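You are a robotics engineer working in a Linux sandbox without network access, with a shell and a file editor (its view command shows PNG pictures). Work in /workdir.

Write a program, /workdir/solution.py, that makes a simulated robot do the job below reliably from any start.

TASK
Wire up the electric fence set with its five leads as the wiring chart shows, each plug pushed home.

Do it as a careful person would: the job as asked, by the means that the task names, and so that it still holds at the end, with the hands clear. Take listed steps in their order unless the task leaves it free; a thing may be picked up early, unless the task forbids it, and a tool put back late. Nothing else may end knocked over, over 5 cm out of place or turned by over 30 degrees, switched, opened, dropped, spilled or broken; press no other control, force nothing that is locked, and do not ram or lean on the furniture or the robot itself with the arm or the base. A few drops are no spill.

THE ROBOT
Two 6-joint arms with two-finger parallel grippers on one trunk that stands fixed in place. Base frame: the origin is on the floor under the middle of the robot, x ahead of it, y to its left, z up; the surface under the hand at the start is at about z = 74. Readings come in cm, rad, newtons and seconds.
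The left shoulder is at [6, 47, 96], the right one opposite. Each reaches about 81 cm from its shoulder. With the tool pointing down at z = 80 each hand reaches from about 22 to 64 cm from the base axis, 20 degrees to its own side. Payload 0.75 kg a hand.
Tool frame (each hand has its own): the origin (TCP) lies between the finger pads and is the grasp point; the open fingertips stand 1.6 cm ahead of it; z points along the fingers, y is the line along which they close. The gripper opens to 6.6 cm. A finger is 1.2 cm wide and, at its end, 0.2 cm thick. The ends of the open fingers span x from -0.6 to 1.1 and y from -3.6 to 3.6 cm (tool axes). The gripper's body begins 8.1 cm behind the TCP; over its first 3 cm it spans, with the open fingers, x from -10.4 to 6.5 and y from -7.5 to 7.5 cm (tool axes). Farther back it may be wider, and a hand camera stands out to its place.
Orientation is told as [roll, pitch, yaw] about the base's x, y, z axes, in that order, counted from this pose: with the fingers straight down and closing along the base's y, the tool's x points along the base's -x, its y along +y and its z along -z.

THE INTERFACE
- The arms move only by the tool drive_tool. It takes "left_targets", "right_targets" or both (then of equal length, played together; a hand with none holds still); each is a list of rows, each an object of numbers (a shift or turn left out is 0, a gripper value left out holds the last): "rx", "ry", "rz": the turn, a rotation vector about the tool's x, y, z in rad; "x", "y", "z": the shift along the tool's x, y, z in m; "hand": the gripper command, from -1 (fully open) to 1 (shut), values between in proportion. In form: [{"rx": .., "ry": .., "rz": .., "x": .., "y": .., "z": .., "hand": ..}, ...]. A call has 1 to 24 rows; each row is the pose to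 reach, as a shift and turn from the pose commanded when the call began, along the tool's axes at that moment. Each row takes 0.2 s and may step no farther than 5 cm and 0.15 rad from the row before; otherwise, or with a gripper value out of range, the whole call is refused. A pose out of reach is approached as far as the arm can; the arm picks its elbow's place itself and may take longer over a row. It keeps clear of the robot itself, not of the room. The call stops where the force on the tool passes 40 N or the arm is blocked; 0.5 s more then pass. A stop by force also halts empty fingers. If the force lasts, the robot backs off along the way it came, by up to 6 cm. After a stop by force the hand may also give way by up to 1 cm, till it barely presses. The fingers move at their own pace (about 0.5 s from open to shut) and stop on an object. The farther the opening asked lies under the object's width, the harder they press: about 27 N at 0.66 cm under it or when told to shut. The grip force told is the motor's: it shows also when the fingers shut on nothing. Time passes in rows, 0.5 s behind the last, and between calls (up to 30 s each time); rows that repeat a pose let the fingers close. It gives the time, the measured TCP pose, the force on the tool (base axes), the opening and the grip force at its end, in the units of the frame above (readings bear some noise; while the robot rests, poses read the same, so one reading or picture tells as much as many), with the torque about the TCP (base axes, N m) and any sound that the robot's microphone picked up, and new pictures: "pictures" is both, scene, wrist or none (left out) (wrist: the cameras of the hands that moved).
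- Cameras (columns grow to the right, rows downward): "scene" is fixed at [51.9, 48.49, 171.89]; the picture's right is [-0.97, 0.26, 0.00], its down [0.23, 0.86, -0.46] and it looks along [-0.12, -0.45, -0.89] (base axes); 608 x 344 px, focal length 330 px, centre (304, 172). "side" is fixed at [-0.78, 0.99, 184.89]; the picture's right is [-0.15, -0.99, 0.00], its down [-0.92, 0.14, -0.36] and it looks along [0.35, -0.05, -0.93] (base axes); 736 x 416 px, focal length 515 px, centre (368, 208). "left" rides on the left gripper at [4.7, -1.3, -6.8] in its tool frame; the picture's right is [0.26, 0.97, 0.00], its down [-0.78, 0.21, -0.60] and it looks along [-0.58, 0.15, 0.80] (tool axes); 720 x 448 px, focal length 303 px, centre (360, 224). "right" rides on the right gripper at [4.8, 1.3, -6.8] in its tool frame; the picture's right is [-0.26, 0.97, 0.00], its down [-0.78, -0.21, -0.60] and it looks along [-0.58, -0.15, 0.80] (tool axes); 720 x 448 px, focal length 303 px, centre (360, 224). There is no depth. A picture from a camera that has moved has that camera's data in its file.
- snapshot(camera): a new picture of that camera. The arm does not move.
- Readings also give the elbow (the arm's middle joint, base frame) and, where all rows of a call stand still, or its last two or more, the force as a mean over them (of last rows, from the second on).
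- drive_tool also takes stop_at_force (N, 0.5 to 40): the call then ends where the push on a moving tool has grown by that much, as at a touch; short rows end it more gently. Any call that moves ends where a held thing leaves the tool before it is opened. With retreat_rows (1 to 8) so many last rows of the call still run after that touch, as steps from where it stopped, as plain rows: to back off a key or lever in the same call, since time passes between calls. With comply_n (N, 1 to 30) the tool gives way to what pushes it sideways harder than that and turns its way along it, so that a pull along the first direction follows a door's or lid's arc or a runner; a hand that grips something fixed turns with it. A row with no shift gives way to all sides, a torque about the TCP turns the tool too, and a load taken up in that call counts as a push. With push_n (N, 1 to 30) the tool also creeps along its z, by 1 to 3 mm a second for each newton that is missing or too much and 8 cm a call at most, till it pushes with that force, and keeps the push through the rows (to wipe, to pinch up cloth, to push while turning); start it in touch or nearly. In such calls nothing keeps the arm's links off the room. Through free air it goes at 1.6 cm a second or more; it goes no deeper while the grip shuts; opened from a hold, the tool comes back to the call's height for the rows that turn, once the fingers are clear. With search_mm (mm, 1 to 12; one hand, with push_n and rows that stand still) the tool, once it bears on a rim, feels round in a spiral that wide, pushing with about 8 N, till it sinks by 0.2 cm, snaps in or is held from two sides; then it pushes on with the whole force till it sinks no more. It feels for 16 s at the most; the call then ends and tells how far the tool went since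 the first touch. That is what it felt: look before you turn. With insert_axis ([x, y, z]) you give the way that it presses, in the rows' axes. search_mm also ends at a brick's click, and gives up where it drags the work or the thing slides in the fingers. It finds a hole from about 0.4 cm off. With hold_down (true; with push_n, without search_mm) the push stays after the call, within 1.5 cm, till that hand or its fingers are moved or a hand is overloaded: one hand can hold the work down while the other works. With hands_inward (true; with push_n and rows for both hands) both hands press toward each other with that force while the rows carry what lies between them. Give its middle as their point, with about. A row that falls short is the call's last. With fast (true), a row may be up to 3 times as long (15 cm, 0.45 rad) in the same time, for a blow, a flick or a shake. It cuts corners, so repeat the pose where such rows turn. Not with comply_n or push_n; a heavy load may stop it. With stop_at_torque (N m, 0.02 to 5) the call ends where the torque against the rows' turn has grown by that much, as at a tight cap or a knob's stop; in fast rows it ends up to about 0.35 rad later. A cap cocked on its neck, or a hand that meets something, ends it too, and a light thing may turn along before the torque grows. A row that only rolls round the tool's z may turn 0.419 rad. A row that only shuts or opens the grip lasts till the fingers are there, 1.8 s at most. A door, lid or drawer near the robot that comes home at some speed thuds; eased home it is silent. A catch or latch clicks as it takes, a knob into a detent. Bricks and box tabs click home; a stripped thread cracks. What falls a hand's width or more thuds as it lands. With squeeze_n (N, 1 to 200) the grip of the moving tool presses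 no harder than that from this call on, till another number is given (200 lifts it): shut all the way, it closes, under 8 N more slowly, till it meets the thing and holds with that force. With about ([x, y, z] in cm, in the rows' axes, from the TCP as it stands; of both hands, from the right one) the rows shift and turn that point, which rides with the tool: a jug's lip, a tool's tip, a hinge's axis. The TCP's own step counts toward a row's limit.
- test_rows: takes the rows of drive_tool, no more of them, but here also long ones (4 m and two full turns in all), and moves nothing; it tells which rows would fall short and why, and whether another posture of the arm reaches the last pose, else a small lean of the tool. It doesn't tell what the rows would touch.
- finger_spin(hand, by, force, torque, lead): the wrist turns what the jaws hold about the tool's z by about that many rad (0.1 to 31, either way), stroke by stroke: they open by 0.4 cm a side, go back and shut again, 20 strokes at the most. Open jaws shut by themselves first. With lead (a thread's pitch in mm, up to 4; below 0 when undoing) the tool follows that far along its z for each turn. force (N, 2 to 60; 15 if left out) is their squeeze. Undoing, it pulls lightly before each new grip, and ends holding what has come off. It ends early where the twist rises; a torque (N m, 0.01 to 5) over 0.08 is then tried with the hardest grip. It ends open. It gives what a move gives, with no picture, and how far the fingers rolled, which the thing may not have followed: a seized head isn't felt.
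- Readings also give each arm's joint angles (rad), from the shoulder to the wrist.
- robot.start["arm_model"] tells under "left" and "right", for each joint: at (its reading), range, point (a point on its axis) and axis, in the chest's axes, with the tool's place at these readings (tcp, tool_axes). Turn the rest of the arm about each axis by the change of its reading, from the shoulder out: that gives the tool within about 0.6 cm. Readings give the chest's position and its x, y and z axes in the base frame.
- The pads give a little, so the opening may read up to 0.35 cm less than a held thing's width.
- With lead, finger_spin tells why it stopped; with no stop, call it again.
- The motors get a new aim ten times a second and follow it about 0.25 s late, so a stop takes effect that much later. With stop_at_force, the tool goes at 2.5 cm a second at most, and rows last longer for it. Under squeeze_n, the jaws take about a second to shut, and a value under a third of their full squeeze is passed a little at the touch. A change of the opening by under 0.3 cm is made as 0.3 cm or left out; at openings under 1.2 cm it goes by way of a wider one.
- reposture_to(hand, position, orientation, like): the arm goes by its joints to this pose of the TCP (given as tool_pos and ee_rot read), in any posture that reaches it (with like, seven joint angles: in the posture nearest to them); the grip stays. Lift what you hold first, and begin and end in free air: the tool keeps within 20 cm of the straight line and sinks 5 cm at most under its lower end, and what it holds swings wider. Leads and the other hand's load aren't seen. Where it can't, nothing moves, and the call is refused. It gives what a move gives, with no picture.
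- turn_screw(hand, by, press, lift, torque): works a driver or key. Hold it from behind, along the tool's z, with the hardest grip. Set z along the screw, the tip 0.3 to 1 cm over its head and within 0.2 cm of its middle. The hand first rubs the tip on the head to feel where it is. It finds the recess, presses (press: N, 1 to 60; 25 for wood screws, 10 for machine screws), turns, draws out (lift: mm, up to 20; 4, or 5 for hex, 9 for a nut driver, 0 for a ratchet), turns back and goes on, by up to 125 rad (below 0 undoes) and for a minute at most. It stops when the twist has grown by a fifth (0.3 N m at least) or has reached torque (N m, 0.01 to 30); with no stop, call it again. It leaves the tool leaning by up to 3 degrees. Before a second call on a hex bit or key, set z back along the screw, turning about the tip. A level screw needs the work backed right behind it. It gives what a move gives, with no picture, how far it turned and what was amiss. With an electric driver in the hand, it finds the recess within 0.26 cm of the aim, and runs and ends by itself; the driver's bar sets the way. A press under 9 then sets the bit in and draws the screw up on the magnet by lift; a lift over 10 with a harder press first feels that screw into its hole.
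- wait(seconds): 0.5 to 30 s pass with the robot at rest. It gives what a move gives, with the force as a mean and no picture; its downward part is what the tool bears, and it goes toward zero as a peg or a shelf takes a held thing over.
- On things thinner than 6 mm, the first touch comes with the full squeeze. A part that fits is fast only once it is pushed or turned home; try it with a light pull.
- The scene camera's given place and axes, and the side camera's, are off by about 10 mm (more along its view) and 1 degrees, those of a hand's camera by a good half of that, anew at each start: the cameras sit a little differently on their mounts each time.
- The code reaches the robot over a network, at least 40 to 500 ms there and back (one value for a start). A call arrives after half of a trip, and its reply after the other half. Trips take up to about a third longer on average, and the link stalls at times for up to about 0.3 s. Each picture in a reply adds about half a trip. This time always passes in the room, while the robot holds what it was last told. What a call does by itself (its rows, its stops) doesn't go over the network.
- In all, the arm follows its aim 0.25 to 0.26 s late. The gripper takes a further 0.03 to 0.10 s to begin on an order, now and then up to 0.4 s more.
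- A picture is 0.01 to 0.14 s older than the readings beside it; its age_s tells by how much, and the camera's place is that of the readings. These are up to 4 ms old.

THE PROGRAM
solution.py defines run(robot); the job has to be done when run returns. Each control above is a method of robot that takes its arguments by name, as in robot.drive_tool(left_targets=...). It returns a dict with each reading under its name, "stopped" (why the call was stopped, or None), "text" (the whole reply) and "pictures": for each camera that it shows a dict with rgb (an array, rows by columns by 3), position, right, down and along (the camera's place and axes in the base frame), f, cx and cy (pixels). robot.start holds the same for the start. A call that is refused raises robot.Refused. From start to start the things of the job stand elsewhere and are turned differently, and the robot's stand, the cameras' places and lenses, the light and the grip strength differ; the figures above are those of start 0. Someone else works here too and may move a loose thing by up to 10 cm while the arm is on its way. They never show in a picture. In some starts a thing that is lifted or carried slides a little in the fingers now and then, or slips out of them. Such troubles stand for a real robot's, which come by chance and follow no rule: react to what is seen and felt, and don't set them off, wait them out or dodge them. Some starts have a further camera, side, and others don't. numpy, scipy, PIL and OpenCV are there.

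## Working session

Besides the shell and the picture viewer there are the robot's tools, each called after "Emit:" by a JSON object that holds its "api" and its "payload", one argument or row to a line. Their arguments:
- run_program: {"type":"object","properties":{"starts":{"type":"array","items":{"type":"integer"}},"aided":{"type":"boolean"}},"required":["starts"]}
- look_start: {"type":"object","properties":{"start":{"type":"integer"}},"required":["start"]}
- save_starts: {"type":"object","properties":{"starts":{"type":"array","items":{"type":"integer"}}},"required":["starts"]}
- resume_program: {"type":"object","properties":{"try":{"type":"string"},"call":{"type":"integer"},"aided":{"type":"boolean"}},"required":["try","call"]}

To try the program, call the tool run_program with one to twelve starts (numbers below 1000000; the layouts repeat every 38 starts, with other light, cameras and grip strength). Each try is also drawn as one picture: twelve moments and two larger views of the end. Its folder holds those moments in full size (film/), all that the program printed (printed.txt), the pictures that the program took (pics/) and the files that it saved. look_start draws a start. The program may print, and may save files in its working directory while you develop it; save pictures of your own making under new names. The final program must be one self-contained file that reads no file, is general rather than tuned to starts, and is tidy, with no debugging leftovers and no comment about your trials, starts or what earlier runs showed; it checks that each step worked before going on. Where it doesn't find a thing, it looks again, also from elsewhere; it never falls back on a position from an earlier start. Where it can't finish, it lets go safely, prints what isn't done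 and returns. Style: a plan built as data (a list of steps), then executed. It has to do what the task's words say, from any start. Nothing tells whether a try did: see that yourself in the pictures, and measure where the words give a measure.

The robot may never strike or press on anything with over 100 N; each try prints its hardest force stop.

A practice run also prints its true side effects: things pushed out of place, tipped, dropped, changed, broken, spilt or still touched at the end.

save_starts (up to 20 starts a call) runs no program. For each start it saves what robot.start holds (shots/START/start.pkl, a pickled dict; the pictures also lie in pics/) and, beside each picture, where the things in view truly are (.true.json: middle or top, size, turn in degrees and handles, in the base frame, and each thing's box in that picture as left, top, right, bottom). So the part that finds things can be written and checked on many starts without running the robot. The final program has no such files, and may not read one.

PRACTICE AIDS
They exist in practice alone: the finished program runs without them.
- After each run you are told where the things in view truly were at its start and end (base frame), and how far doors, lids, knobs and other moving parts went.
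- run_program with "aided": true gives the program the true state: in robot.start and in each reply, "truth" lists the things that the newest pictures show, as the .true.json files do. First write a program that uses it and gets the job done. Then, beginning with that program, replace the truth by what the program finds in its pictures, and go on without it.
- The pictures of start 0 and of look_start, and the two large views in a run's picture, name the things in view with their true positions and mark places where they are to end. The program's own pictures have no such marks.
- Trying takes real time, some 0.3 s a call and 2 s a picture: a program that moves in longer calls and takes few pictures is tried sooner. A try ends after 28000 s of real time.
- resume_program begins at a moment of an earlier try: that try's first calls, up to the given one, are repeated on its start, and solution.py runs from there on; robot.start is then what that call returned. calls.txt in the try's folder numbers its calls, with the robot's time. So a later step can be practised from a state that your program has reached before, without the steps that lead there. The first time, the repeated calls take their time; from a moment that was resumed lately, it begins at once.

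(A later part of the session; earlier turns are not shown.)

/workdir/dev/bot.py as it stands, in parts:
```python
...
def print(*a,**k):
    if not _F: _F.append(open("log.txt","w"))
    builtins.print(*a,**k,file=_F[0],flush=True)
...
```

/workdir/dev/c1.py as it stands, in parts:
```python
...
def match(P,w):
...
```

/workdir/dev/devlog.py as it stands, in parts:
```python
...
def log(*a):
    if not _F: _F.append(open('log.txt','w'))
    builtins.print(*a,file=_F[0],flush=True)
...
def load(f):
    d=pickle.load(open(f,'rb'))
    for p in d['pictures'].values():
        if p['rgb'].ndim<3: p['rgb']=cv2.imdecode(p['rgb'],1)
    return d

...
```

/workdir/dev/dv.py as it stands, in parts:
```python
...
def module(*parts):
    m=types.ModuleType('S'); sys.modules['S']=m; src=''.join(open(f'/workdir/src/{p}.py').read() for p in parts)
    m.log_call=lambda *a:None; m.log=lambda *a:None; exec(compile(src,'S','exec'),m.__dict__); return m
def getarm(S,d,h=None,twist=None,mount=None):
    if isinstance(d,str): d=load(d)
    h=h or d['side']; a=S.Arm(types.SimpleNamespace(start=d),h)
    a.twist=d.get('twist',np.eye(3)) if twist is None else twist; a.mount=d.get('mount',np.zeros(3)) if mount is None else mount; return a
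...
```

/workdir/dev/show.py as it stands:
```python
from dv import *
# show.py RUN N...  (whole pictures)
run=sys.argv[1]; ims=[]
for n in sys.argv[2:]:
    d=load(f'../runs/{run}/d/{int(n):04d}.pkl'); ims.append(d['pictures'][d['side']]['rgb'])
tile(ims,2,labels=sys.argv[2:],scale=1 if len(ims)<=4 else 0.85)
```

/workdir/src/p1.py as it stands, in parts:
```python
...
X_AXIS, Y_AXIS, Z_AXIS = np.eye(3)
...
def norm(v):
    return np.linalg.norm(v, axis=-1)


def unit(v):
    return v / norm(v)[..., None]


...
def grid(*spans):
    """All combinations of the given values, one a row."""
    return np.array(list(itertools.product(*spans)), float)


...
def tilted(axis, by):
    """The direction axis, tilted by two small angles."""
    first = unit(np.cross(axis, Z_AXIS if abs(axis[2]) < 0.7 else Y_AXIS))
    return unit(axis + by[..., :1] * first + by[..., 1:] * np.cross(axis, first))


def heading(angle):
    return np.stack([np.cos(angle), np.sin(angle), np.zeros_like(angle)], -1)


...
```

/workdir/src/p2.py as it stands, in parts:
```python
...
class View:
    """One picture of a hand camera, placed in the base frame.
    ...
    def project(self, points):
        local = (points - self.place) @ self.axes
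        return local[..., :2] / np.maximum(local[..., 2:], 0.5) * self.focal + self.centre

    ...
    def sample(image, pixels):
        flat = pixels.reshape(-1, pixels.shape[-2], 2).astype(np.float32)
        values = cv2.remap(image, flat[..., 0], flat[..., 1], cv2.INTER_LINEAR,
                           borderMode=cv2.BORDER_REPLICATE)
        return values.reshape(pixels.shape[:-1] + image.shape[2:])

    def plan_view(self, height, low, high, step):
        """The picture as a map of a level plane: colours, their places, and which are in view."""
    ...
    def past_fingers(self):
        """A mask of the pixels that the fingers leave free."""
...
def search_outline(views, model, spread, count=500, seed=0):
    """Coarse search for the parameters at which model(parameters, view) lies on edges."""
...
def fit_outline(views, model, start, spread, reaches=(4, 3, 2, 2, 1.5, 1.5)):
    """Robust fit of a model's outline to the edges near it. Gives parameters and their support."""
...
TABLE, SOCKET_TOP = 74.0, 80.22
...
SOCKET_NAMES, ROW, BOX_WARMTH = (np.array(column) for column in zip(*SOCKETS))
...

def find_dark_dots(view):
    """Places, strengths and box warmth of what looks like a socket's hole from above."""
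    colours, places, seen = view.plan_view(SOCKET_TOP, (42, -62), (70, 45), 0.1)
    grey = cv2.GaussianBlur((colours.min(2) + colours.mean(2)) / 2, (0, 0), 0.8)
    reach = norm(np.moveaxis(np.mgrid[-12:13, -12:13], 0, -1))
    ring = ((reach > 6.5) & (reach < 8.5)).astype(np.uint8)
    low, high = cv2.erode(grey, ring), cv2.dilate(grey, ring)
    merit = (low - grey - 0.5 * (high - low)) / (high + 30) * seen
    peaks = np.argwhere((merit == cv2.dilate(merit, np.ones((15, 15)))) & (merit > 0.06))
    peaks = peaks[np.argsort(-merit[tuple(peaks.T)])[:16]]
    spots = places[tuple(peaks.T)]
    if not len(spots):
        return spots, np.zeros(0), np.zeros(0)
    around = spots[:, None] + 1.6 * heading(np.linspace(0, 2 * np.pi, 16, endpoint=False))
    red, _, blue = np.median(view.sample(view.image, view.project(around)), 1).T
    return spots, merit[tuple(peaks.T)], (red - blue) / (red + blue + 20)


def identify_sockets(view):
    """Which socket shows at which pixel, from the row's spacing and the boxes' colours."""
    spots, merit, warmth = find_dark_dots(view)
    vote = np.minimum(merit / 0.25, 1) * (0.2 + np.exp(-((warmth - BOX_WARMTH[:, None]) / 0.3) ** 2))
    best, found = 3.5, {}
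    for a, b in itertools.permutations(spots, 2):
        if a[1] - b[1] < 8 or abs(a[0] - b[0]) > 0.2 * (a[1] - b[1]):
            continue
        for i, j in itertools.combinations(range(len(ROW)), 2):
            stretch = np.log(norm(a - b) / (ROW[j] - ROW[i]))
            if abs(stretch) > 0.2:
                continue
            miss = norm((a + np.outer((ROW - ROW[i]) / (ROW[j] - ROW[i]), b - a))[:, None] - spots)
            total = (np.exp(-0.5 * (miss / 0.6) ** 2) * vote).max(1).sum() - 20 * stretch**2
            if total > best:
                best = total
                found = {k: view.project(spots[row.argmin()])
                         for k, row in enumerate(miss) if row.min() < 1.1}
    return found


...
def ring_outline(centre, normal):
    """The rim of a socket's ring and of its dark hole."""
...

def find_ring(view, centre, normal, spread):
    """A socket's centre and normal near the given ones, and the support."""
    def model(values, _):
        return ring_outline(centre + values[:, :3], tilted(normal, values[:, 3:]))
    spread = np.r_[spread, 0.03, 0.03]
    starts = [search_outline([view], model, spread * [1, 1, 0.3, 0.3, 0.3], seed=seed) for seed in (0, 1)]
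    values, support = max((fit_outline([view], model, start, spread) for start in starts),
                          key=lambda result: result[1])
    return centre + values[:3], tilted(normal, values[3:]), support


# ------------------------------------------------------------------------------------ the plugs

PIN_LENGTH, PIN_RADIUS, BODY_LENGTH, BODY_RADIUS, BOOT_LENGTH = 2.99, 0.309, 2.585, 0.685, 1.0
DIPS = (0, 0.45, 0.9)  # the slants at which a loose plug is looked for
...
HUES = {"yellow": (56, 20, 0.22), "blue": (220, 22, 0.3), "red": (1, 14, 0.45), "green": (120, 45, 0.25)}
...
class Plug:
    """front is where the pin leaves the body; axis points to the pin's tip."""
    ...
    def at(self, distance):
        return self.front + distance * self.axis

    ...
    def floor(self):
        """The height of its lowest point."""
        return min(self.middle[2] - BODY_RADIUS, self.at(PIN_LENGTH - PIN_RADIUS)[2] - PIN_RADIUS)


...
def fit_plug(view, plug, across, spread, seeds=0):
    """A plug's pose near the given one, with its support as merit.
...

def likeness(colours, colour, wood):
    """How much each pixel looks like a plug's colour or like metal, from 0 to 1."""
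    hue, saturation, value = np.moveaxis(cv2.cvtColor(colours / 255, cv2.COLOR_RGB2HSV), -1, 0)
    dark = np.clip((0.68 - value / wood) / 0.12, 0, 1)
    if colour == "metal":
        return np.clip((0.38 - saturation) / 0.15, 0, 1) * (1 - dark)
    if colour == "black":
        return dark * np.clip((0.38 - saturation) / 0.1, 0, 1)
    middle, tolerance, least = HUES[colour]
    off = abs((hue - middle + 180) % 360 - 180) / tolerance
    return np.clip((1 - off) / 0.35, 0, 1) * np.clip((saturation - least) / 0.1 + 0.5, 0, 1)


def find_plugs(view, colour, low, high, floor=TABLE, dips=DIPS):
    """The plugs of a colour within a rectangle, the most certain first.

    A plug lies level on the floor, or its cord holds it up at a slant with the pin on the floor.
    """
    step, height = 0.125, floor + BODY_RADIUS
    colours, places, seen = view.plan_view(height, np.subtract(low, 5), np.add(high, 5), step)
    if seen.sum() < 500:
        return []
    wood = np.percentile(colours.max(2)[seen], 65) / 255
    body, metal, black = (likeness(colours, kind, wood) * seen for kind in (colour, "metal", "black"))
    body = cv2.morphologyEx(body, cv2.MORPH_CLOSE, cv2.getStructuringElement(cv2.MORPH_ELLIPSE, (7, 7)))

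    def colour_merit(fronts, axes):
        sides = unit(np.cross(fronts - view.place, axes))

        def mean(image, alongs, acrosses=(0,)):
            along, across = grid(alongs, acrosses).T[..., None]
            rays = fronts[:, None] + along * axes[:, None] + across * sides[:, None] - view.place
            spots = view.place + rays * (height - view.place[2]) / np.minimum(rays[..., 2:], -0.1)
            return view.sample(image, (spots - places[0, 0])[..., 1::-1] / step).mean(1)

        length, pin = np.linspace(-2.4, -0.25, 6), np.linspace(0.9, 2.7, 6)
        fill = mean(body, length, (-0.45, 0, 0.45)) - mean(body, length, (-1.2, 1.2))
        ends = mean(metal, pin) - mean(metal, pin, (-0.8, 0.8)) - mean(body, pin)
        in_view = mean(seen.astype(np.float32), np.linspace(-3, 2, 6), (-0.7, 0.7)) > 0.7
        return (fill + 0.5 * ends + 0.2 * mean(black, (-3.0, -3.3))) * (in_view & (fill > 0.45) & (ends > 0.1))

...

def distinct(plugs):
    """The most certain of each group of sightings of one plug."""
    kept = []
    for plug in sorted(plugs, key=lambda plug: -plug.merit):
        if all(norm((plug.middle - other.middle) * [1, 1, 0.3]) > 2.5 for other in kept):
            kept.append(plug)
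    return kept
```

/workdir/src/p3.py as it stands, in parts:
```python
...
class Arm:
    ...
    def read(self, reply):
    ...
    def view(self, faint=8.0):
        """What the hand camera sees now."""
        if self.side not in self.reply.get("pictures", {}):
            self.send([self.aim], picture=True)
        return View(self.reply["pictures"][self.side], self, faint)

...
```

```bash
cd /workdir; python - <<'EOF'
import re
p='src/p2.py'; s=open(p).read()
old=s[s.index('def find_dark_dots(view):'):s.index('    best, found = 3.5, {}')]
new='''def find_dark_dots(view, height, low, high):
    """Places and merits of what looks like a socket's hole on a level plane, the best first."""
    colours, places, seen = view.plan_view(height, low, high, 0.1)
    grey = cv2.GaussianBlur((colours.min(2) + colours.mean(2)) / 2, (0, 0), 0.8)
    reach = norm(np.moveaxis(np.mgrid[-12:13, -12:13], 0, -1))
    ring = ((reach > 6.5) & (reach < 8.5)).astype(np.uint8)
    darkest, brightest = cv2.erode(grey, ring), cv2.dilate(grey, ring)
    merit = (darkest - grey - 0.5 * (brightest - darkest)) / (brightest + 30) * seen
    peaks = np.argwhere((merit == cv2.dilate(merit, np.ones((15, 15)))) & (merit > 0.06))
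    peaks = tuple(peaks[np.argsort(-merit[tuple(peaks.T)])[:16]].T)
    return places[peaks], merit[peaks]


def colour_around(view, centres, radius):
    """The median colour on a level circle round each centre."""
    circle = radius * heading(np.linspace(0, 2 * np.pi, 16, endpoint=False))
    return np.median(view.sample(view.image, view.project(centres[..., None, :] + circle)), -2)


def identify_sockets(view):
    """Which socket shows at which pixel, from the row's spacing and the boxes' colours."""
    spots, merit = find_dark_dots(view, SOCKET_TOP, (42, -62), (70, 45))
    if len(spots) < 4:
        return {}
    red, _, blue = colour_around(view, spots, 1.6).T
    off_colour = (red - blue) / (red + blue + 20) - BOX_WARMTH[:, None]
    vote = np.minimum(merit / 0.25, 1) * (0.2 + np.exp(-(off_colour / 0.3) ** 2))
'''
s=s.replace(old,new)
old=s[s.index('def find_ring(view'):s.index('# ------------------------------------------------------------------------------------ the plugs')]
new='''def find_ring(view, centre, spread):
    """A socket's centre and normal near the given centre, and the merit of the find."""
    spread = np.r_[spread, 0.03, 0.03]

    def model(values, _):
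        return ring_outline(centre + values[:, :3], tilted(Z_AXIS, values[:, 3:]))

    def fitted(start):
        values, support = fit_outline([view], model, start, spread)
        found = centre + values[:3]
        hole, ring = (colour_around(view, found, radius).mean() for radius in (0.15, 0.75))
        log("     ring candidate", found, "support %.2f dark %.2f" % (support, 1 - hole / (ring + 10)))  #D
        merit = support * np.clip(2 - 2 * hole / (ring + 10), 0, 1)
        return found, tilted(Z_AXIS, values[3:]), merit

    reach = 1.5 + 4 * spread[:2]
    dots, _ = find_dark_dots(view, centre[2], centre[:2] - reach, centre[:2] + reach)
    starts = [np.r_[dot - centre, 0, 0] for dot in dots[:2]]
    starts.append(search_outline([view], model, spread * [1, 1, 0.3, 0.3, 0.3]))
    return max(map(fitted, starts), key=lambda result: result[2])


'''
s=s.replace(old,new); open(p,'w').write(s)
EOF
cd dev; cat > r1.py <<'EOF'
from dv import *
import re
S=module('p1','p2','p3'); np.set_printoptions(precision=2,suppress=True,linewidth=200)
num=lambda s:np.array(s.split(),float)
rng=np.random.default_rng(0); R=[]
for run in sys.argv[1:]:
    n=None;k=0
    for l in open(f'../runs/{run}/log.txt'):
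        m=re.match(r'  \[(\d+)\]',l)
        if m: n=int(m[1])
        if l.startswith('plug in'): k=0
        m=re.match(r'   ring \[(.*)\] moved \[(.*)\] tilt \[(.*)\] (\S+)',l)
        if m:
            found=num(m[1]); guess=found-num(m[2]); sup=float(m[4]); spread=[(0.7,0.7,0.35),(0.2,0.2,0.2),(0.1,0.1,0.1)][min(k,2)]; k+=1
            v=getarm(S,f'../runs/{run}/d/{n:04d}.pkl').view(faint=3.0); L=[]; S.log=lambda *a:L.append(' '.join(map(str,a)))
            t0=time.time(); f,nn,me=S.find_ring(v,guess,spread); R.append((sup,me,np.linalg.norm(f-found),time.time()-t0))
            if R[-1][2]>0.08 or me<0.55: print(run,n,k,'old %.2f new %.2f'%(sup,me),f-found,[x[-24:] for x in L])
R=np.array(R); print(len(R),np.percentile(R,[0,5,50,95,100],axis=0))
EOF
OPENBLAS_NUM_THREADS=1 python r1.py 024_start0 024_start2 024_start7 024_start35
```

```text
024_start0 299 4 old 0.42 new 0.42 [ 0.    0.   -0.01] ['] support 0.42 dark 0.66']
024_start2 284 1 old 0.93 new 0.94 [ 0.39 -5.17 -0.3 ] ['] support 0.94 dark 0.59', '] support 0.93 dark 0.52', '] support 0.93 dark 0.52']
024_start2 315 1 old 0.95 new 0.95 [ 0.24 -5.18 -0.24] ['] support 0.95 dark 0.66', '] support 0.95 dark 0.66', '] support 0.95 dark 0.66']
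024_start2 478 1 old 0.47 new 0.78 [-2.3   0.48 -0.7 ] ['] support 0.78 dark 0.86', '] support 0.28 dark 0.65', '] support 0.50 dark 0.06']
024_start2 479 2 old 0.39 new 0.09 [-0.01  0.01  0.  ] ['] support 0.38 dark 0.11']
024_start2 480 3 old 0.41 new 0.12 [-0.2   0.15  0.11] ['] support 0.09 dark 0.04', '] support 0.44 dark 0.14']
024_start7 228 1 old 0.34 new 0.11 [ 0.04 -0.02 -0.03] ['] support 0.34 dark 0.17']
024_start7 229 2 old 0.30 new 0.02 [-0.22 -1.16 -0.05] ['] support 0.22 dark 0.04']
024_start7 230 3 old 0.68 new 0.01 [-1.02 -0.63 -0.6 ] ['] support 0.12 dark 0.04']
024_start7 274 1 old 0.33 new 0.00 [ 0.04 -0.02 -0.02] [' support 0.33 dark -0.42']
024_start7 462 1 old 0.42 new 0.42 [-0.03  0.    0.01] ['] support 0.42 dark 0.53']
024_start7 463 2 old 0.95 new 0.04 [-0.72 -0.7  -0.64] ['] support 0.24 dark 0.08']
139 [[0.3  0.   0.   0.16]
 [0.46 0.39 0.   0.16]
 [0.87 0.86 0.01 0.17]
 [0.97 0.97 0.1  0.18]
 [0.97 0.97 5.2  0.19]]
```

```bash
cd /workdir/dev; grep -B2 "   ring" ../runs/024_start7/log.txt | grep -A2 -E "\[(228|229|230|274|275|462|463)\]" | grep -E "ring|PIC" | cut -c1-120; python show.py 024_start7 228 229 274 462
```

```text
  [228] t=356 r n=5 p=[ 54.62 -44.45  87.64] e=[-0.14 -0.13  1.06] F=[-5 -1  2] w=1.3 q=[ 0.18  0.32  2.2  -2.39  0.47  
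   ring [ 59.76 -46.62  80.16] moved [-0.42  0.97 -0.06] tilt [2.52 0.18] 0.34
  [229] t=358 r n=6 p=[ 55.55 -48.64  86.88] e=[0.23 0.4  0.51] F=[-5  1  1] w=1.3 q=[ 0.05  0.35  2.19 -2.64  0.45  2.8
   ring [ 60.41 -46.03  80.12] moved [ 0.23  1.56 -0.1 ] tilt [2.01 1.22] 0.30
  [230] t=360 r n=6 p=[ 57.15 -44.88  87.28] e=[ 0.28 -0.37  0.32] F=[-5 -1  3] w=1.3 q=[ 0.16  0.38  2.11 -2.41  0.46  
   ring [ 61.19 -47.05  80.76] moved [1.01 0.55 0.54] tilt [-2.45 -3.33] 0.68
  [274] t=432 r n=5 p=[ 54.92 -28.04  87.01] e=[-0.2  -0.34  0.4 ] F=[-5 -4  2] w=1.3 q=[ 0.59  0.46  1.92 -1.61  0.6   
   ring [ 59.72 -31.72  80.06] moved [-0.42 -0.92 -0.16] tilt [ 3.51 -0.98] 0.33
  [275] t=434 r n=6 p=[ 55.69 -32.14  87.05] e=[ 0.01  0.33 -0.72] F=[ 6  4 -3] w=1.3 q=[ 0.49  0.43  1.98 -1.75  0.54  
   ring [ 60.92 -30.45  80.9 ] moved [0.78 0.34 0.68] tilt [-2.36 -3.31] 0.96
  [462] t=720 r n=4 p=[ 54.26 -22.86  87.29] e=[ 0.11 -0.4   0.91] F=[-4 -4  1] w=1.26 q=[ 0.68  0.49  1.86 -1.61  0.62 
   ring [ 60.83 -24.65  80.76] moved [0.7  0.44 0.54] tilt [-1.95 -2.49] 0.42
  [463] t=722 r n=6 p=[ 55.25 -26.92  86.85] e=[ 0.05  0.22 -0.69] F=[ 6  4 -3] w=1.26 q=[ 0.59  0.47  1.92 -1.73  0.56 
   ring [ 60.86 -24.73  80.96] moved [0.73 0.37 0.74] tilt [-2.11 -3.44] 0.95
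```

View /workdir/dev/t.png

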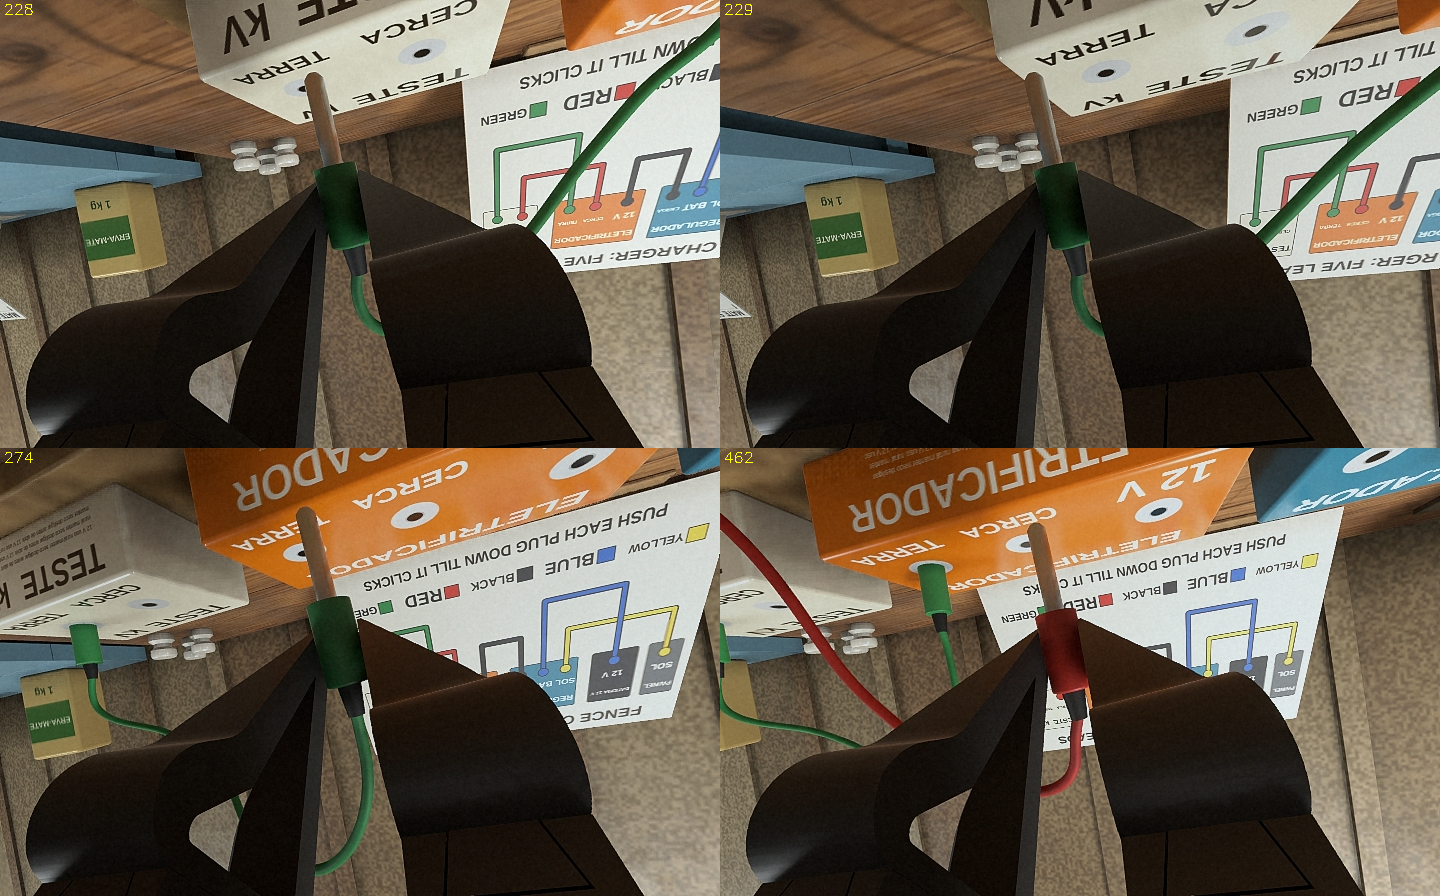

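```bash
cd /workdir; python - <<'EOF'
p='src/p2.py'; s=open(p).read()
s=s.replace('''    reach = 1.5 + 4 * spread[:2]
    dots, _ = find_dark_dots(view, centre[2], centre[:2] - reach, centre[:2] + reach)
    starts = [np.r_[dot - centre, 0, 0] for dot in dots[:2]]
''','''    reach = np.minimum(5 * spread[:2], (4, np.diff(ROW).min() / 2))
    dots, _ = find_dark_dots(view, centre[2], centre[:2] - reach - 1, centre[:2] + reach + 1)
    starts = [np.r_[shift, 0, 0] for shift in dots - centre if (abs(shift[:2]) < reach).all()][:2]
''')
old=s[s.index('def likeness('):s.index('def distinct(')]
new='''def likeness(colours, colour, wood):
    """How much each pixel looks like a plug's colour, or grey like its pin, from 0 to 1."""
    hue, saturation, value = np.moveaxis(cv2.cvtColor(colours / 255, cv2.COLOR_RGB2HSV), -1, 0)
    grey = np.clip((0.4 - saturation) / 0.12, 0, 1)
    if colour == "grey":
        return grey
    if colour == "black":
        return grey * np.clip((0.68 - value / wood) / 0.12, 0, 1)
    middle, tolerance, least = HUES[colour]
    off = abs((hue - middle + 180) % 360 - 180) / tolerance
    return np.clip((1 - off) / 0.35, 0, 1) * np.clip((saturation - least) / 0.1 + 0.5, 0, 1)


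class ColourMap:
    """A picture as a map of where plugs of one colour may lie, at one height."""
    STEP = 0.125

    def __init__(self, view, colour, low, high, height):
        self.view, self.height = view, height
        colours, self.places, seen = view.plan_view(height, low - 5, high + 5, self.STEP)
        wood = np.percentile(colours.max(2)[seen], 65) / 255 + 0.01 if seen.any() else 1
        body, self.grey, self.black = (likeness(colours, kind, wood).astype(np.float32) * seen
                                       for kind in (colour, "grey", "black"))
        gaps = cv2.getStructuringElement(cv2.MORPH_ELLIPSE, (7, 7))
        self.body, self.seen = cv2.morphologyEx(body, cv2.MORPH_CLOSE, gaps), np.float32(seen)
        self.within = ((self.places[..., :2] >= low) & (self.places[..., :2] <= high)).all(-1)

    def blobs(self):
        """The middles of patches of the colour that are about as large as a plug's body."""
        near, far = (cv2.GaussianBlur(self.body, (0, 0), cm / self.STEP) for cm in (0.45, 1.2))
        blob = near - far
        peaks = (blob == cv2.dilate(blob, np.ones((17, 17)))) & (blob > 0.25) & self.within
        return self.places[peaks][np.argsort(-blob[peaks])[:6]]

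    def merit(self, fronts, axes):
        """How well the colours suit plugs in these poses; 0 where they do not."""
        camera = self.view.place
        sides = unit(np.cross(fronts - camera, axes))

        def mean(image, alongs, acrosses=(0,)):
            along, across = grid(alongs, acrosses).T[..., None]
            rays = fronts[:, None] + along * axes[:, None] + across * sides[:, None] - camera
            spots = camera + rays * (self.height - camera[2]) / np.minimum(rays[..., 2:], -0.1)
            return View.sample(image, (spots - self.places[0, 0])[..., 1::-1] / self.STEP).mean(1)

        length, pin = np.linspace(-2.4, -0.25, 6), np.linspace(0.9, 2.7, 6)
        body = mean(self.body, length, (-0.45, 0, 0.45)) - mean(self.body, length, (-1.2, 1.2))
        metal = mean(self.grey, pin, (-0.15, 0.15)) - mean(self.grey, pin, (-0.9, 0.9))
        cord = mean(self.body, pin) + mean(self.body, (3.6, 4.0))
        in_view = mean(self.seen, np.linspace(-3, 2, 6), (-0.7, 0.7)) > 0.7
        merit = body + 0.5 * metal - 0.25 * cord + 0.2 * mean(self.black, (-3.0, -3.3))
        return merit * (in_view & (body > 0.45) & (metal - 0.4 * cord > 0.1))


def find_plugs(view, colour, low, high, floor=TABLE, dips=DIPS):
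    """The plugs of a colour within a rectangle, the most certain first.

    A plug lies level on the floor, or its cord holds it up at a slant with the pin on the floor.
    """
    colours = ColourMap(view, colour, low, high, floor + BODY_RADIUS)
    turn, slide, sway = grid(np.radians(range(0, 360, 6)), np.linspace(-0.9, 0.9, 7),
                             (-0.15, 0, 0.15)).T[..., None]
    plugs = []
    for blob, dip in itertools.product(colours.blobs(), dips):
        ray = blob - view.place
        axes = np.cos(dip) * heading(turn[:, 0]) - np.sin(dip) * Z_AXIS
        sides = unit(np.cross(ray, axes))
        middle = blob + ray / ray[2] * max(0, 4 * np.sin(dip) - 0.4)
        fronts = middle + (slide + BODY_LENGTH / 2) * axes + sway * sides
        merits = colours.merit(fronts, axes)
        reversed_ones = np.cos(turn[:, 0] - turn[merits.argmax()]) < 0
        for k in {merits.argmax(), (merits * reversed_ones).argmax()}:
            if merits[k] > 0.75 * merits.max():
                spread = (0.4, 0.3, 0.3 + 1.2 * dip, 0.12, 0.06 + 0.25 * dip)
                plug = fit_plug(view, Plug(fronts[k], axes[k]), sides[k], spread, 1)
                merit = colours.merit(plug.front[None], plug.axis[None])[0]
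                log("     candidate", colour, plug.middle, plug.axis, "dip %.2f colour %.2f support %.2f" % (dip, merit, plug.merit))  #D
                if plug.merit > 0.27 and merit > 0 and abs(plug.dip - dip) < 0.4:
                    plugs.append(replace(plug, merit=plug.merit * merit * (1 - 0.2 * dip)))
    return distinct(plugs)


'''
s=s.replace(old,new); open(p,'w').write(s)
EOF
cd dev; cat > r2.py <<'EOF'
# evaluate find_plugs on all logged pictures with truth
from dv import *
import re
S=module('p1','p2','p3'); np.set_printoptions(precision=2,suppress=True,linewidth=200)
faint=float(sys.argv[1]); R=[]; t0=time.time()
for run in sys.argv[2:]:
    lines=open(f'../runs/{run}/log.txt').read().split('\n'); n=None; todo={}
    for l in lines:
        m=re.match(r'  \[(\d+)\].*PIC',l)
        if m: n=int(m[1])
        m=re.match(r'     candidate (\w+)',l)
        if m: todo.setdefault(n,set()).add(m[1])
        if l.startswith('board'): bx=float(l[7:].split()[0]); n=None
    for n,cols in todo.items():
        if n is None: continue
        d=load(f'../runs/{run}/d/{n:04d}.pkl'); v=getarm(S,d).view(faint=faint)
        for c in cols:
            T=[np.array(t['centre']) for t in d.get('truth',[]) if t['name']==c+' jack plug' and t['centre'][2]<78]
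            near=d[d['side']+'_tool_pos'][2]<83
            lo,hi=(np.array([bx-33,-70]),np.array([bx-2.5,70])) if not near else (v.tool_place[:2]-7,v.tool_place[:2]+7)
            P=S.find_plugs(v,c,lo,hi,dips=(0,0.45) if not near else (0.1,))
            used=set()
            for p in P:
                e=[np.linalg.norm((p.at(-0.33)-t)[:2]) for t in T]+[99]; k=int(np.argmin(e))
                if e[k]<3.2 and k not in used: used.add(k); R.append((c,1,p.merit,e[k],near)); tag='weak' if p.merit<0.42 else 'far' if e[k]>1.9 else ''
                else: R.append((c,0,p.merit,0,near)); tag='FALSE' if p.merit>0.3 else ''
                if tag: print(run,n,c,tag,'%.2f'%p.merit,p.middle,p.axis,'err %.1f'%e[k],'near' if near else '')
            for k,t in enumerate(T):
                u=v.project(t)
                if k not in used and (u>40).all() and u[0]<680 and u[1]<400 and v.past_fingers()[int(u[1]),int(u[0])] and (t[:2]>lo).all() and (t[:2]<hi).all(): print(run,n,c,'MISS',t,u,'near' if near else '')
for near in (False,True): print(near,np.percentile([r[2] for r in R if r[1] and r[4]==near],[0,5,25,50]),sum(r[1] for r in R if r[4]==near))
print(time.time()-t0)
EOF
(OPENBLAS_NUM_THREADS=1 python r2.py 8 024_start0 024_start2 024_start7 024_start35 > /tmp/a.txt &  OPENBLAS_NUM_THREADS=1 python r2.py 5 024_start0 024_start2 024_start7 024_start35 > /tmp/b.txt; wait); cat /tmp/a.txt; echo; cat /tmp/b.txt
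```

```text
024_start0 605 black weak 0.41 [29.58  6.14 74.93] [-0.13 -0.99 -0.02] err 2.0 
024_start0 606 black MISS [28.8  7.1 74.7] [326.42 119.63] near
024_start0 639 black FALSE 0.42 [47.66  4.68 74.59] [-0.11 -0.99 -0.01] err 22.0 
024_start2 122 yellow MISS [37.7 -3.  74.7] [335.84 125.59] 
024_start2 165 yellow far 0.75 [43.47 34.45 74.5 ] [ 0.3   0.95 -0.05] err 2.1 
024_start2 165 yellow FALSE 0.41 [41.12 36.11 76.68] [ 0.61  0.65 -0.46] err 1.5 
024_start2 607 black FALSE 0.35 [24.65 -6.85 75.88] [-0.2   0.91 -0.37] err 3.8 
024_start2 638 black FALSE 0.43 [46.78  2.54 76.37] [ 0.2  -0.67 -0.72] err 9.3 
024_start2 642 black weak 0.29 [39.01 -0.3  74.76] [-0.95  0.3  -0.09] err 0.2 near
024_start2 647 black FALSE 0.40 [47.47  3.8  74.76] [-0.09 -1.   -0.01] err 9.9 
024_start7 15 yellow far 0.69 [53.02 29.2  74.93] [-0.09  0.99  0.08] err 2.1 
024_start7 15 yellow FALSE 0.66 [53.01  0.06 74.82] [ 0.18 -0.98 -0.07] err 6.3 
024_start7 15 yellow FALSE 0.58 [51.2   4.33 76.39] [ 0.22 -0.96 -0.17] err 10.3 
024_start7 58 yellow MISS [51.4 -5.2 74.7] [125.47 178.37] 
024_start7 180 green MISS [ 50.4 -22.   74.7] [321.54 151.63] near
024_start7 181 green MISS [ 50.4 -22.   74.7] [349.16 168.21] near
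024_start7 293 blue far 1.07 [47.95 29.84 74.78] [0.04 1.   0.05] err 1.9 
024_start7 383 blue MISS [46.2 -0.7 74.7] [336.14 130.58] near
024_start7 384 blue MISS [46.2 -0.7 74.7] [349.78 161.94] near
024_start7 571 black FALSE 0.45 [57.08 24.8  75.01] [ 0.19  0.98 -0.05] err 38.1 
024_start7 571 black MISS [37.2 -6.6 74.7] [384.73 117.42] 
024_start7 579 black FALSE 0.43 [ 34.46 -30.71  75.77] [ 0.38  0.91 -0.13] err 5.1 
024_start7 580 black MISS [37.2 -6.6 74.7] [320.91 141.57] near
024_start35 133 yellow far 1.10 [37.15 11.   74.63] [ 0.03 -1.   -0.06] err 2.1 
024_start35 204 yellow far 1.11 [36.11 30.61 75.05] [-0.83  0.53 -0.15] err 2.1 
024_start35 451 blue FALSE 0.51 [35.59  9.8  74.94] [-0.97 -0.23 -0.01] err 3.5 
024_start35 451 blue MISS [31.3 10.5 74.7] [362.71 102.63] 
False [0.41 0.62 0.78 0.87] 153
True [0.29 0.57 0.78 0.87] 116
113.63732528686523

024_start0 605 black far 0.47 [29.56  6.15 74.93] [-0.14 -0.99 -0.02] err 2.0 
024_start0 639 black FALSE 0.47 [47.61  4.82 74.7 ] [-0.1  -0.99 -0.02] err 22.1 
024_start2 122 yellow MISS [37.7 -3.  74.7] [335.84 125.59] 
024_start2 165 yellow FALSE 0.37 [41.13 36.02 76.37] [ 0.63  0.67 -0.4 ] err 1.5 
024_start2 607 black FALSE 0.36 [24.64 -6.85 75.88] [-0.2   0.91 -0.37] err 3.8 
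024_start2 638 black FALSE 0.40 [46.82  2.75 76.35] [ 0.16 -0.73 -0.66] err 9.3 
024_start2 642 black weak 0.40 [39.01 -0.3  74.77] [-0.95  0.3  -0.11] err 0.2 near
024_start2 647 black FALSE 0.41 [47.5   3.75 74.69] [-0.1  -1.    0.01] err 9.9 
024_start7 15 yellow FALSE 0.75 [52.99  0.02 74.84] [ 0.18 -0.98 -0.08] err 6.3 
024_start7 15 yellow far 0.71 [53.   29.21 74.95] [-0.09  0.99  0.08] err 2.1 
024_start7 15 yellow FALSE 0.57 [51.17  4.11 76.42] [ 0.25 -0.95 -0.2 ] err 10.1 
024_start7 58 yellow MISS [51.4 -5.2 74.7] [125.47 178.37] 
024_start7 180 green MISS [ 50.4 -22.   74.7] [321.54 151.63] near
024_start7 181 green MISS [ 50.4 -22.   74.7] [349.16 168.21] near
024_start7 293 blue far 1.12 [47.94 29.85 74.78] [0.05 1.   0.05] err 1.9 
024_start7 383 blue MISS [46.2 -0.7 74.7] [336.14 130.58] near
024_start7 384 blue MISS [46.2 -0.7 74.7] [349.78 161.94] near
024_start7 571 black FALSE 0.47 [57.08 24.77 75.02] [ 0.19  0.98 -0.04] err 38.0 
024_start7 571 black MISS [37.2 -6.6 74.7] [384.73 117.42] 
024_start7 580 black MISS [37.2 -6.6 74.7] [320.91 141.57] near
024_start35 133 yellow far 1.17 [37.15 11.01 74.63] [ 0.03 -1.   -0.07] err 2.1 
024_start35 204 yellow far 1.18 [36.11 30.61 75.05] [-0.83  0.53 -0.15] err 2.1 
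024_start35 451 blue FALSE 0.55 [35.59  9.81 74.94] [-0.97 -0.22 -0.01] err 3.5 
024_start35 451 blue MISS [31.3 10.5 74.7] [362.71 102.63] 
False [0.47 0.67 0.85 0.93] 153
True [0.4  0.67 0.9  0.99] 117
113.90785789489746
```

```bash
cd /workdir && wc -l src/*.py && cat src/p1.py
```

```text
  147 src/p1.py
  457 src/p2.py
  147 src/p3.py
  189 src/p4.py
  469 src/p5.py
   23 src/x_exp.py
   13 src/x_k.py
   27 src/x_sing.py
    9 src/x_survey.py
 1481 total
"""Wire up the electric fence set: five leads, ten plugs, each pushed home.

Lengths are in cm and angles in rad unless a name says otherwise. Everything is found with the
hand cameras. A plug is picked with the gripper leaning back over its cord, stood upright, lined
up with the socket in the picture, lowered into the hole and pushed until it snaps.
"""
import collections
import copy
import itertools
from dataclasses import dataclass, replace

import cv2
import numpy as np
from scipy.optimize import least_squares
from scipy.spatial.transform import Rotation

# ------------------------------------------------------------------------------------- geometry

X_AXIS, Y_AXIS, Z_AXIS = np.eye(3)
FINGERS_DOWN = np.diag([-1.0, 1.0, -1.0])


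def norm(v):
    return np.linalg.norm(v, axis=-1)


def unit(v):
    return v / norm(v)[..., None]


def dot(a, b):
    return (a * b).sum(-1, keepdims=True)


def rotation(vector):
    return Rotation.from_rotvec(vector).as_matrix()


def rotation_vector(matrix):
    return Rotation.from_matrix(matrix).as_rotvec()


def grid(*spans):
    """All combinations of the given values, one a row."""
    return np.array(list(itertools.product(*spans)), float)


def about(axis, angle):
    """Rotation matrices about the coordinate axis 0, 1 or 2, for any array of angles."""
    i, j = (axis + 1) % 3, (axis + 2) % 3
    matrix = np.zeros(np.shape(angle) + (3, 3))
    matrix[..., axis, axis] = 1
    matrix[..., i, i] = matrix[..., j, j] = np.cos(angle)
    matrix[..., j, i] = np.sin(angle)
    matrix[..., i, j] = -np.sin(angle)
    return matrix


def turn_onto(a, b):
    """The shortest rotation that takes the direction a to the direction b."""
    axis = np.cross(a, b)
    return rotation(axis / (norm(axis) + 1e-12) * np.arctan2(norm(axis), a @ b))


def tilted(axis, by):
    """The direction axis, tilted by two small angles."""
    first = unit(np.cross(axis, Z_AXIS if abs(axis[2]) < 0.7 else Y_AXIS))
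    return unit(axis + by[..., :1] * first + by[..., 1:] * np.cross(axis, first))


def heading(angle):
    return np.stack([np.cos(angle), np.sin(angle), np.zeros_like(angle)], -1)


def facing(yaw_degrees, pitch_degrees):
    return about(2, np.radians(yaw_degrees)) @ about(1, np.radians(pitch_degrees)) @ FINGERS_DOWN


# ----------------------------------------------------------------------------------- kinematics

UPPER_ARM, ELBOW_BEND, FOREARM, HAND = np.hypot(30, 6), np.arctan2(6, 30), 30.0, 20.0
SHOULDER = {"left": np.array([6.0, 47, 96]), "right": np.array([6.0, -47, 96])}
JOINT_SIGN = {"left": np.array([-1, 1, 1, -1, 1, -1]), "right": np.ones(6)}
# The wrist is kept bent to one side, since the arm cannot be steered through a straight wrist.
JOINT_LOW = np.array([-3.054, -1.815, 0.035, -3.054, 0.14, -3.054])
JOINT_HIGH = np.array([3.054, 1.222, 3.107, 3.054, 2.199, 3.054])
JOINT_PLAY = np.array([2.5, 14, 6.5, 3, 3.5, 0.5]) * 1e-3  # how far friction holds a joint back


def forward(side, joints):
    """The tool's place and axes, and the elbow's place, for any array of postures."""
    q = np.moveaxis(joints * JOINT_SIGN[side], -1, 0)
    waist = about(2, q[0])
    elbow = SHOULDER[side] + UPPER_ARM * (waist @ about(1, q[1] + ELBOW_BEND))[..., 2]
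    forearm = waist @ about(1, q[1] + q[2])
    axes = forearm @ about(2, q[3]) @ about(1, q[4]) @ about(2, q[5])
    return elbow + FOREARM * forearm[..., 2] + HAND * axes[..., 2], axes, elbow


def inverse(side, place, axes):
    """The postures for any array of tool poses; NaN where one is too far."""
    wrist = place - HAND * axes[..., 2] - SHOULDER[side]
    span = norm(wrist)
    span = np.where((span > 12) & (span < UPPER_ARM + FOREARM - 0.05), span, np.nan)
    slope = np.arctan2(norm(wrist[..., :2]), wrist[..., 2])
    waist = np.arctan2(wrist[..., 1], wrist[..., 0])
    upper = slope - np.arccos((UPPER_ARM**2 + span**2 - FOREARM**2) / (2 * UPPER_ARM * span))
    lower = slope + np.arccos((FOREARM**2 + span**2 - UPPER_ARM**2) / (2 * FOREARM * span))
    rest = np.swapaxes(about(2, waist) @ about(1, lower), -1, -2) @ axes
    joints = [waist, upper - ELBOW_BEND, lower - upper + ELBOW_BEND,
              np.arctan2(rest[..., 1, 2], rest[..., 0, 2]),
              np.arccos(np.clip(rest[..., 2, 2], -1, 1)),
              np.arctan2(rest[..., 2, 1], -rest[..., 2, 0])]
    return np.stack(np.broadcast_arrays(*joints), -1) * JOINT_SIGN[side]


def joint_room(joints):
    """How far the joints are from their nearest limit; negative for an impossible posture."""
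    return np.nan_to_num(np.minimum(joints - JOINT_LOW, JOINT_HIGH - joints).min(-1), nan=-1.0)


def wrist_turn(one, other):
    """How far the wrist's joints turn between postures; very far for an impossible one."""
    return np.nan_to_num(abs(one - other)[..., 3:].sum(-1), nan=1e4)


def jacobian(side, joints, point=np.zeros(3)):
    """How a point of the tool shifts, and how the tool turns, with each joint."""
    place, axes, _ = forward(side, joints + 1e-5 * np.eye(7, 6))
    spot = place + axes @ point
    return np.hstack([spot[:6] - spot[6], rotation_vector(axes[:6] @ axes[6].T)]).T / 1e-5


def swing(side, start, end, count=24):
    """Postures from start to end: the tool point goes straight, the wrist joints turn evenly."""
    share = np.linspace(0, 1, count + 1)[:, None]
    first, last = forward(side, np.array([start, end]))[0]
    wanted, joints = first + share * (last - first), start + share * (end - start)
    for _ in range(8):
        place = forward(side, joints[:, None] + 1e-4 * np.eye(4, 6) * [[1], [1], [1], [0]])[0]
        slope = (place[:, :3] - place[:, 3:]) / 1e-4
        normal = slope @ np.swapaxes(slope, 1, 2) + 4 * np.eye(3)
        step = np.linalg.solve(normal, slope @ (wanted - place[:, 3])[..., None])[..., 0]
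        joints[:, :3] += np.clip(step, -0.25, 0.25)
    return joints
```

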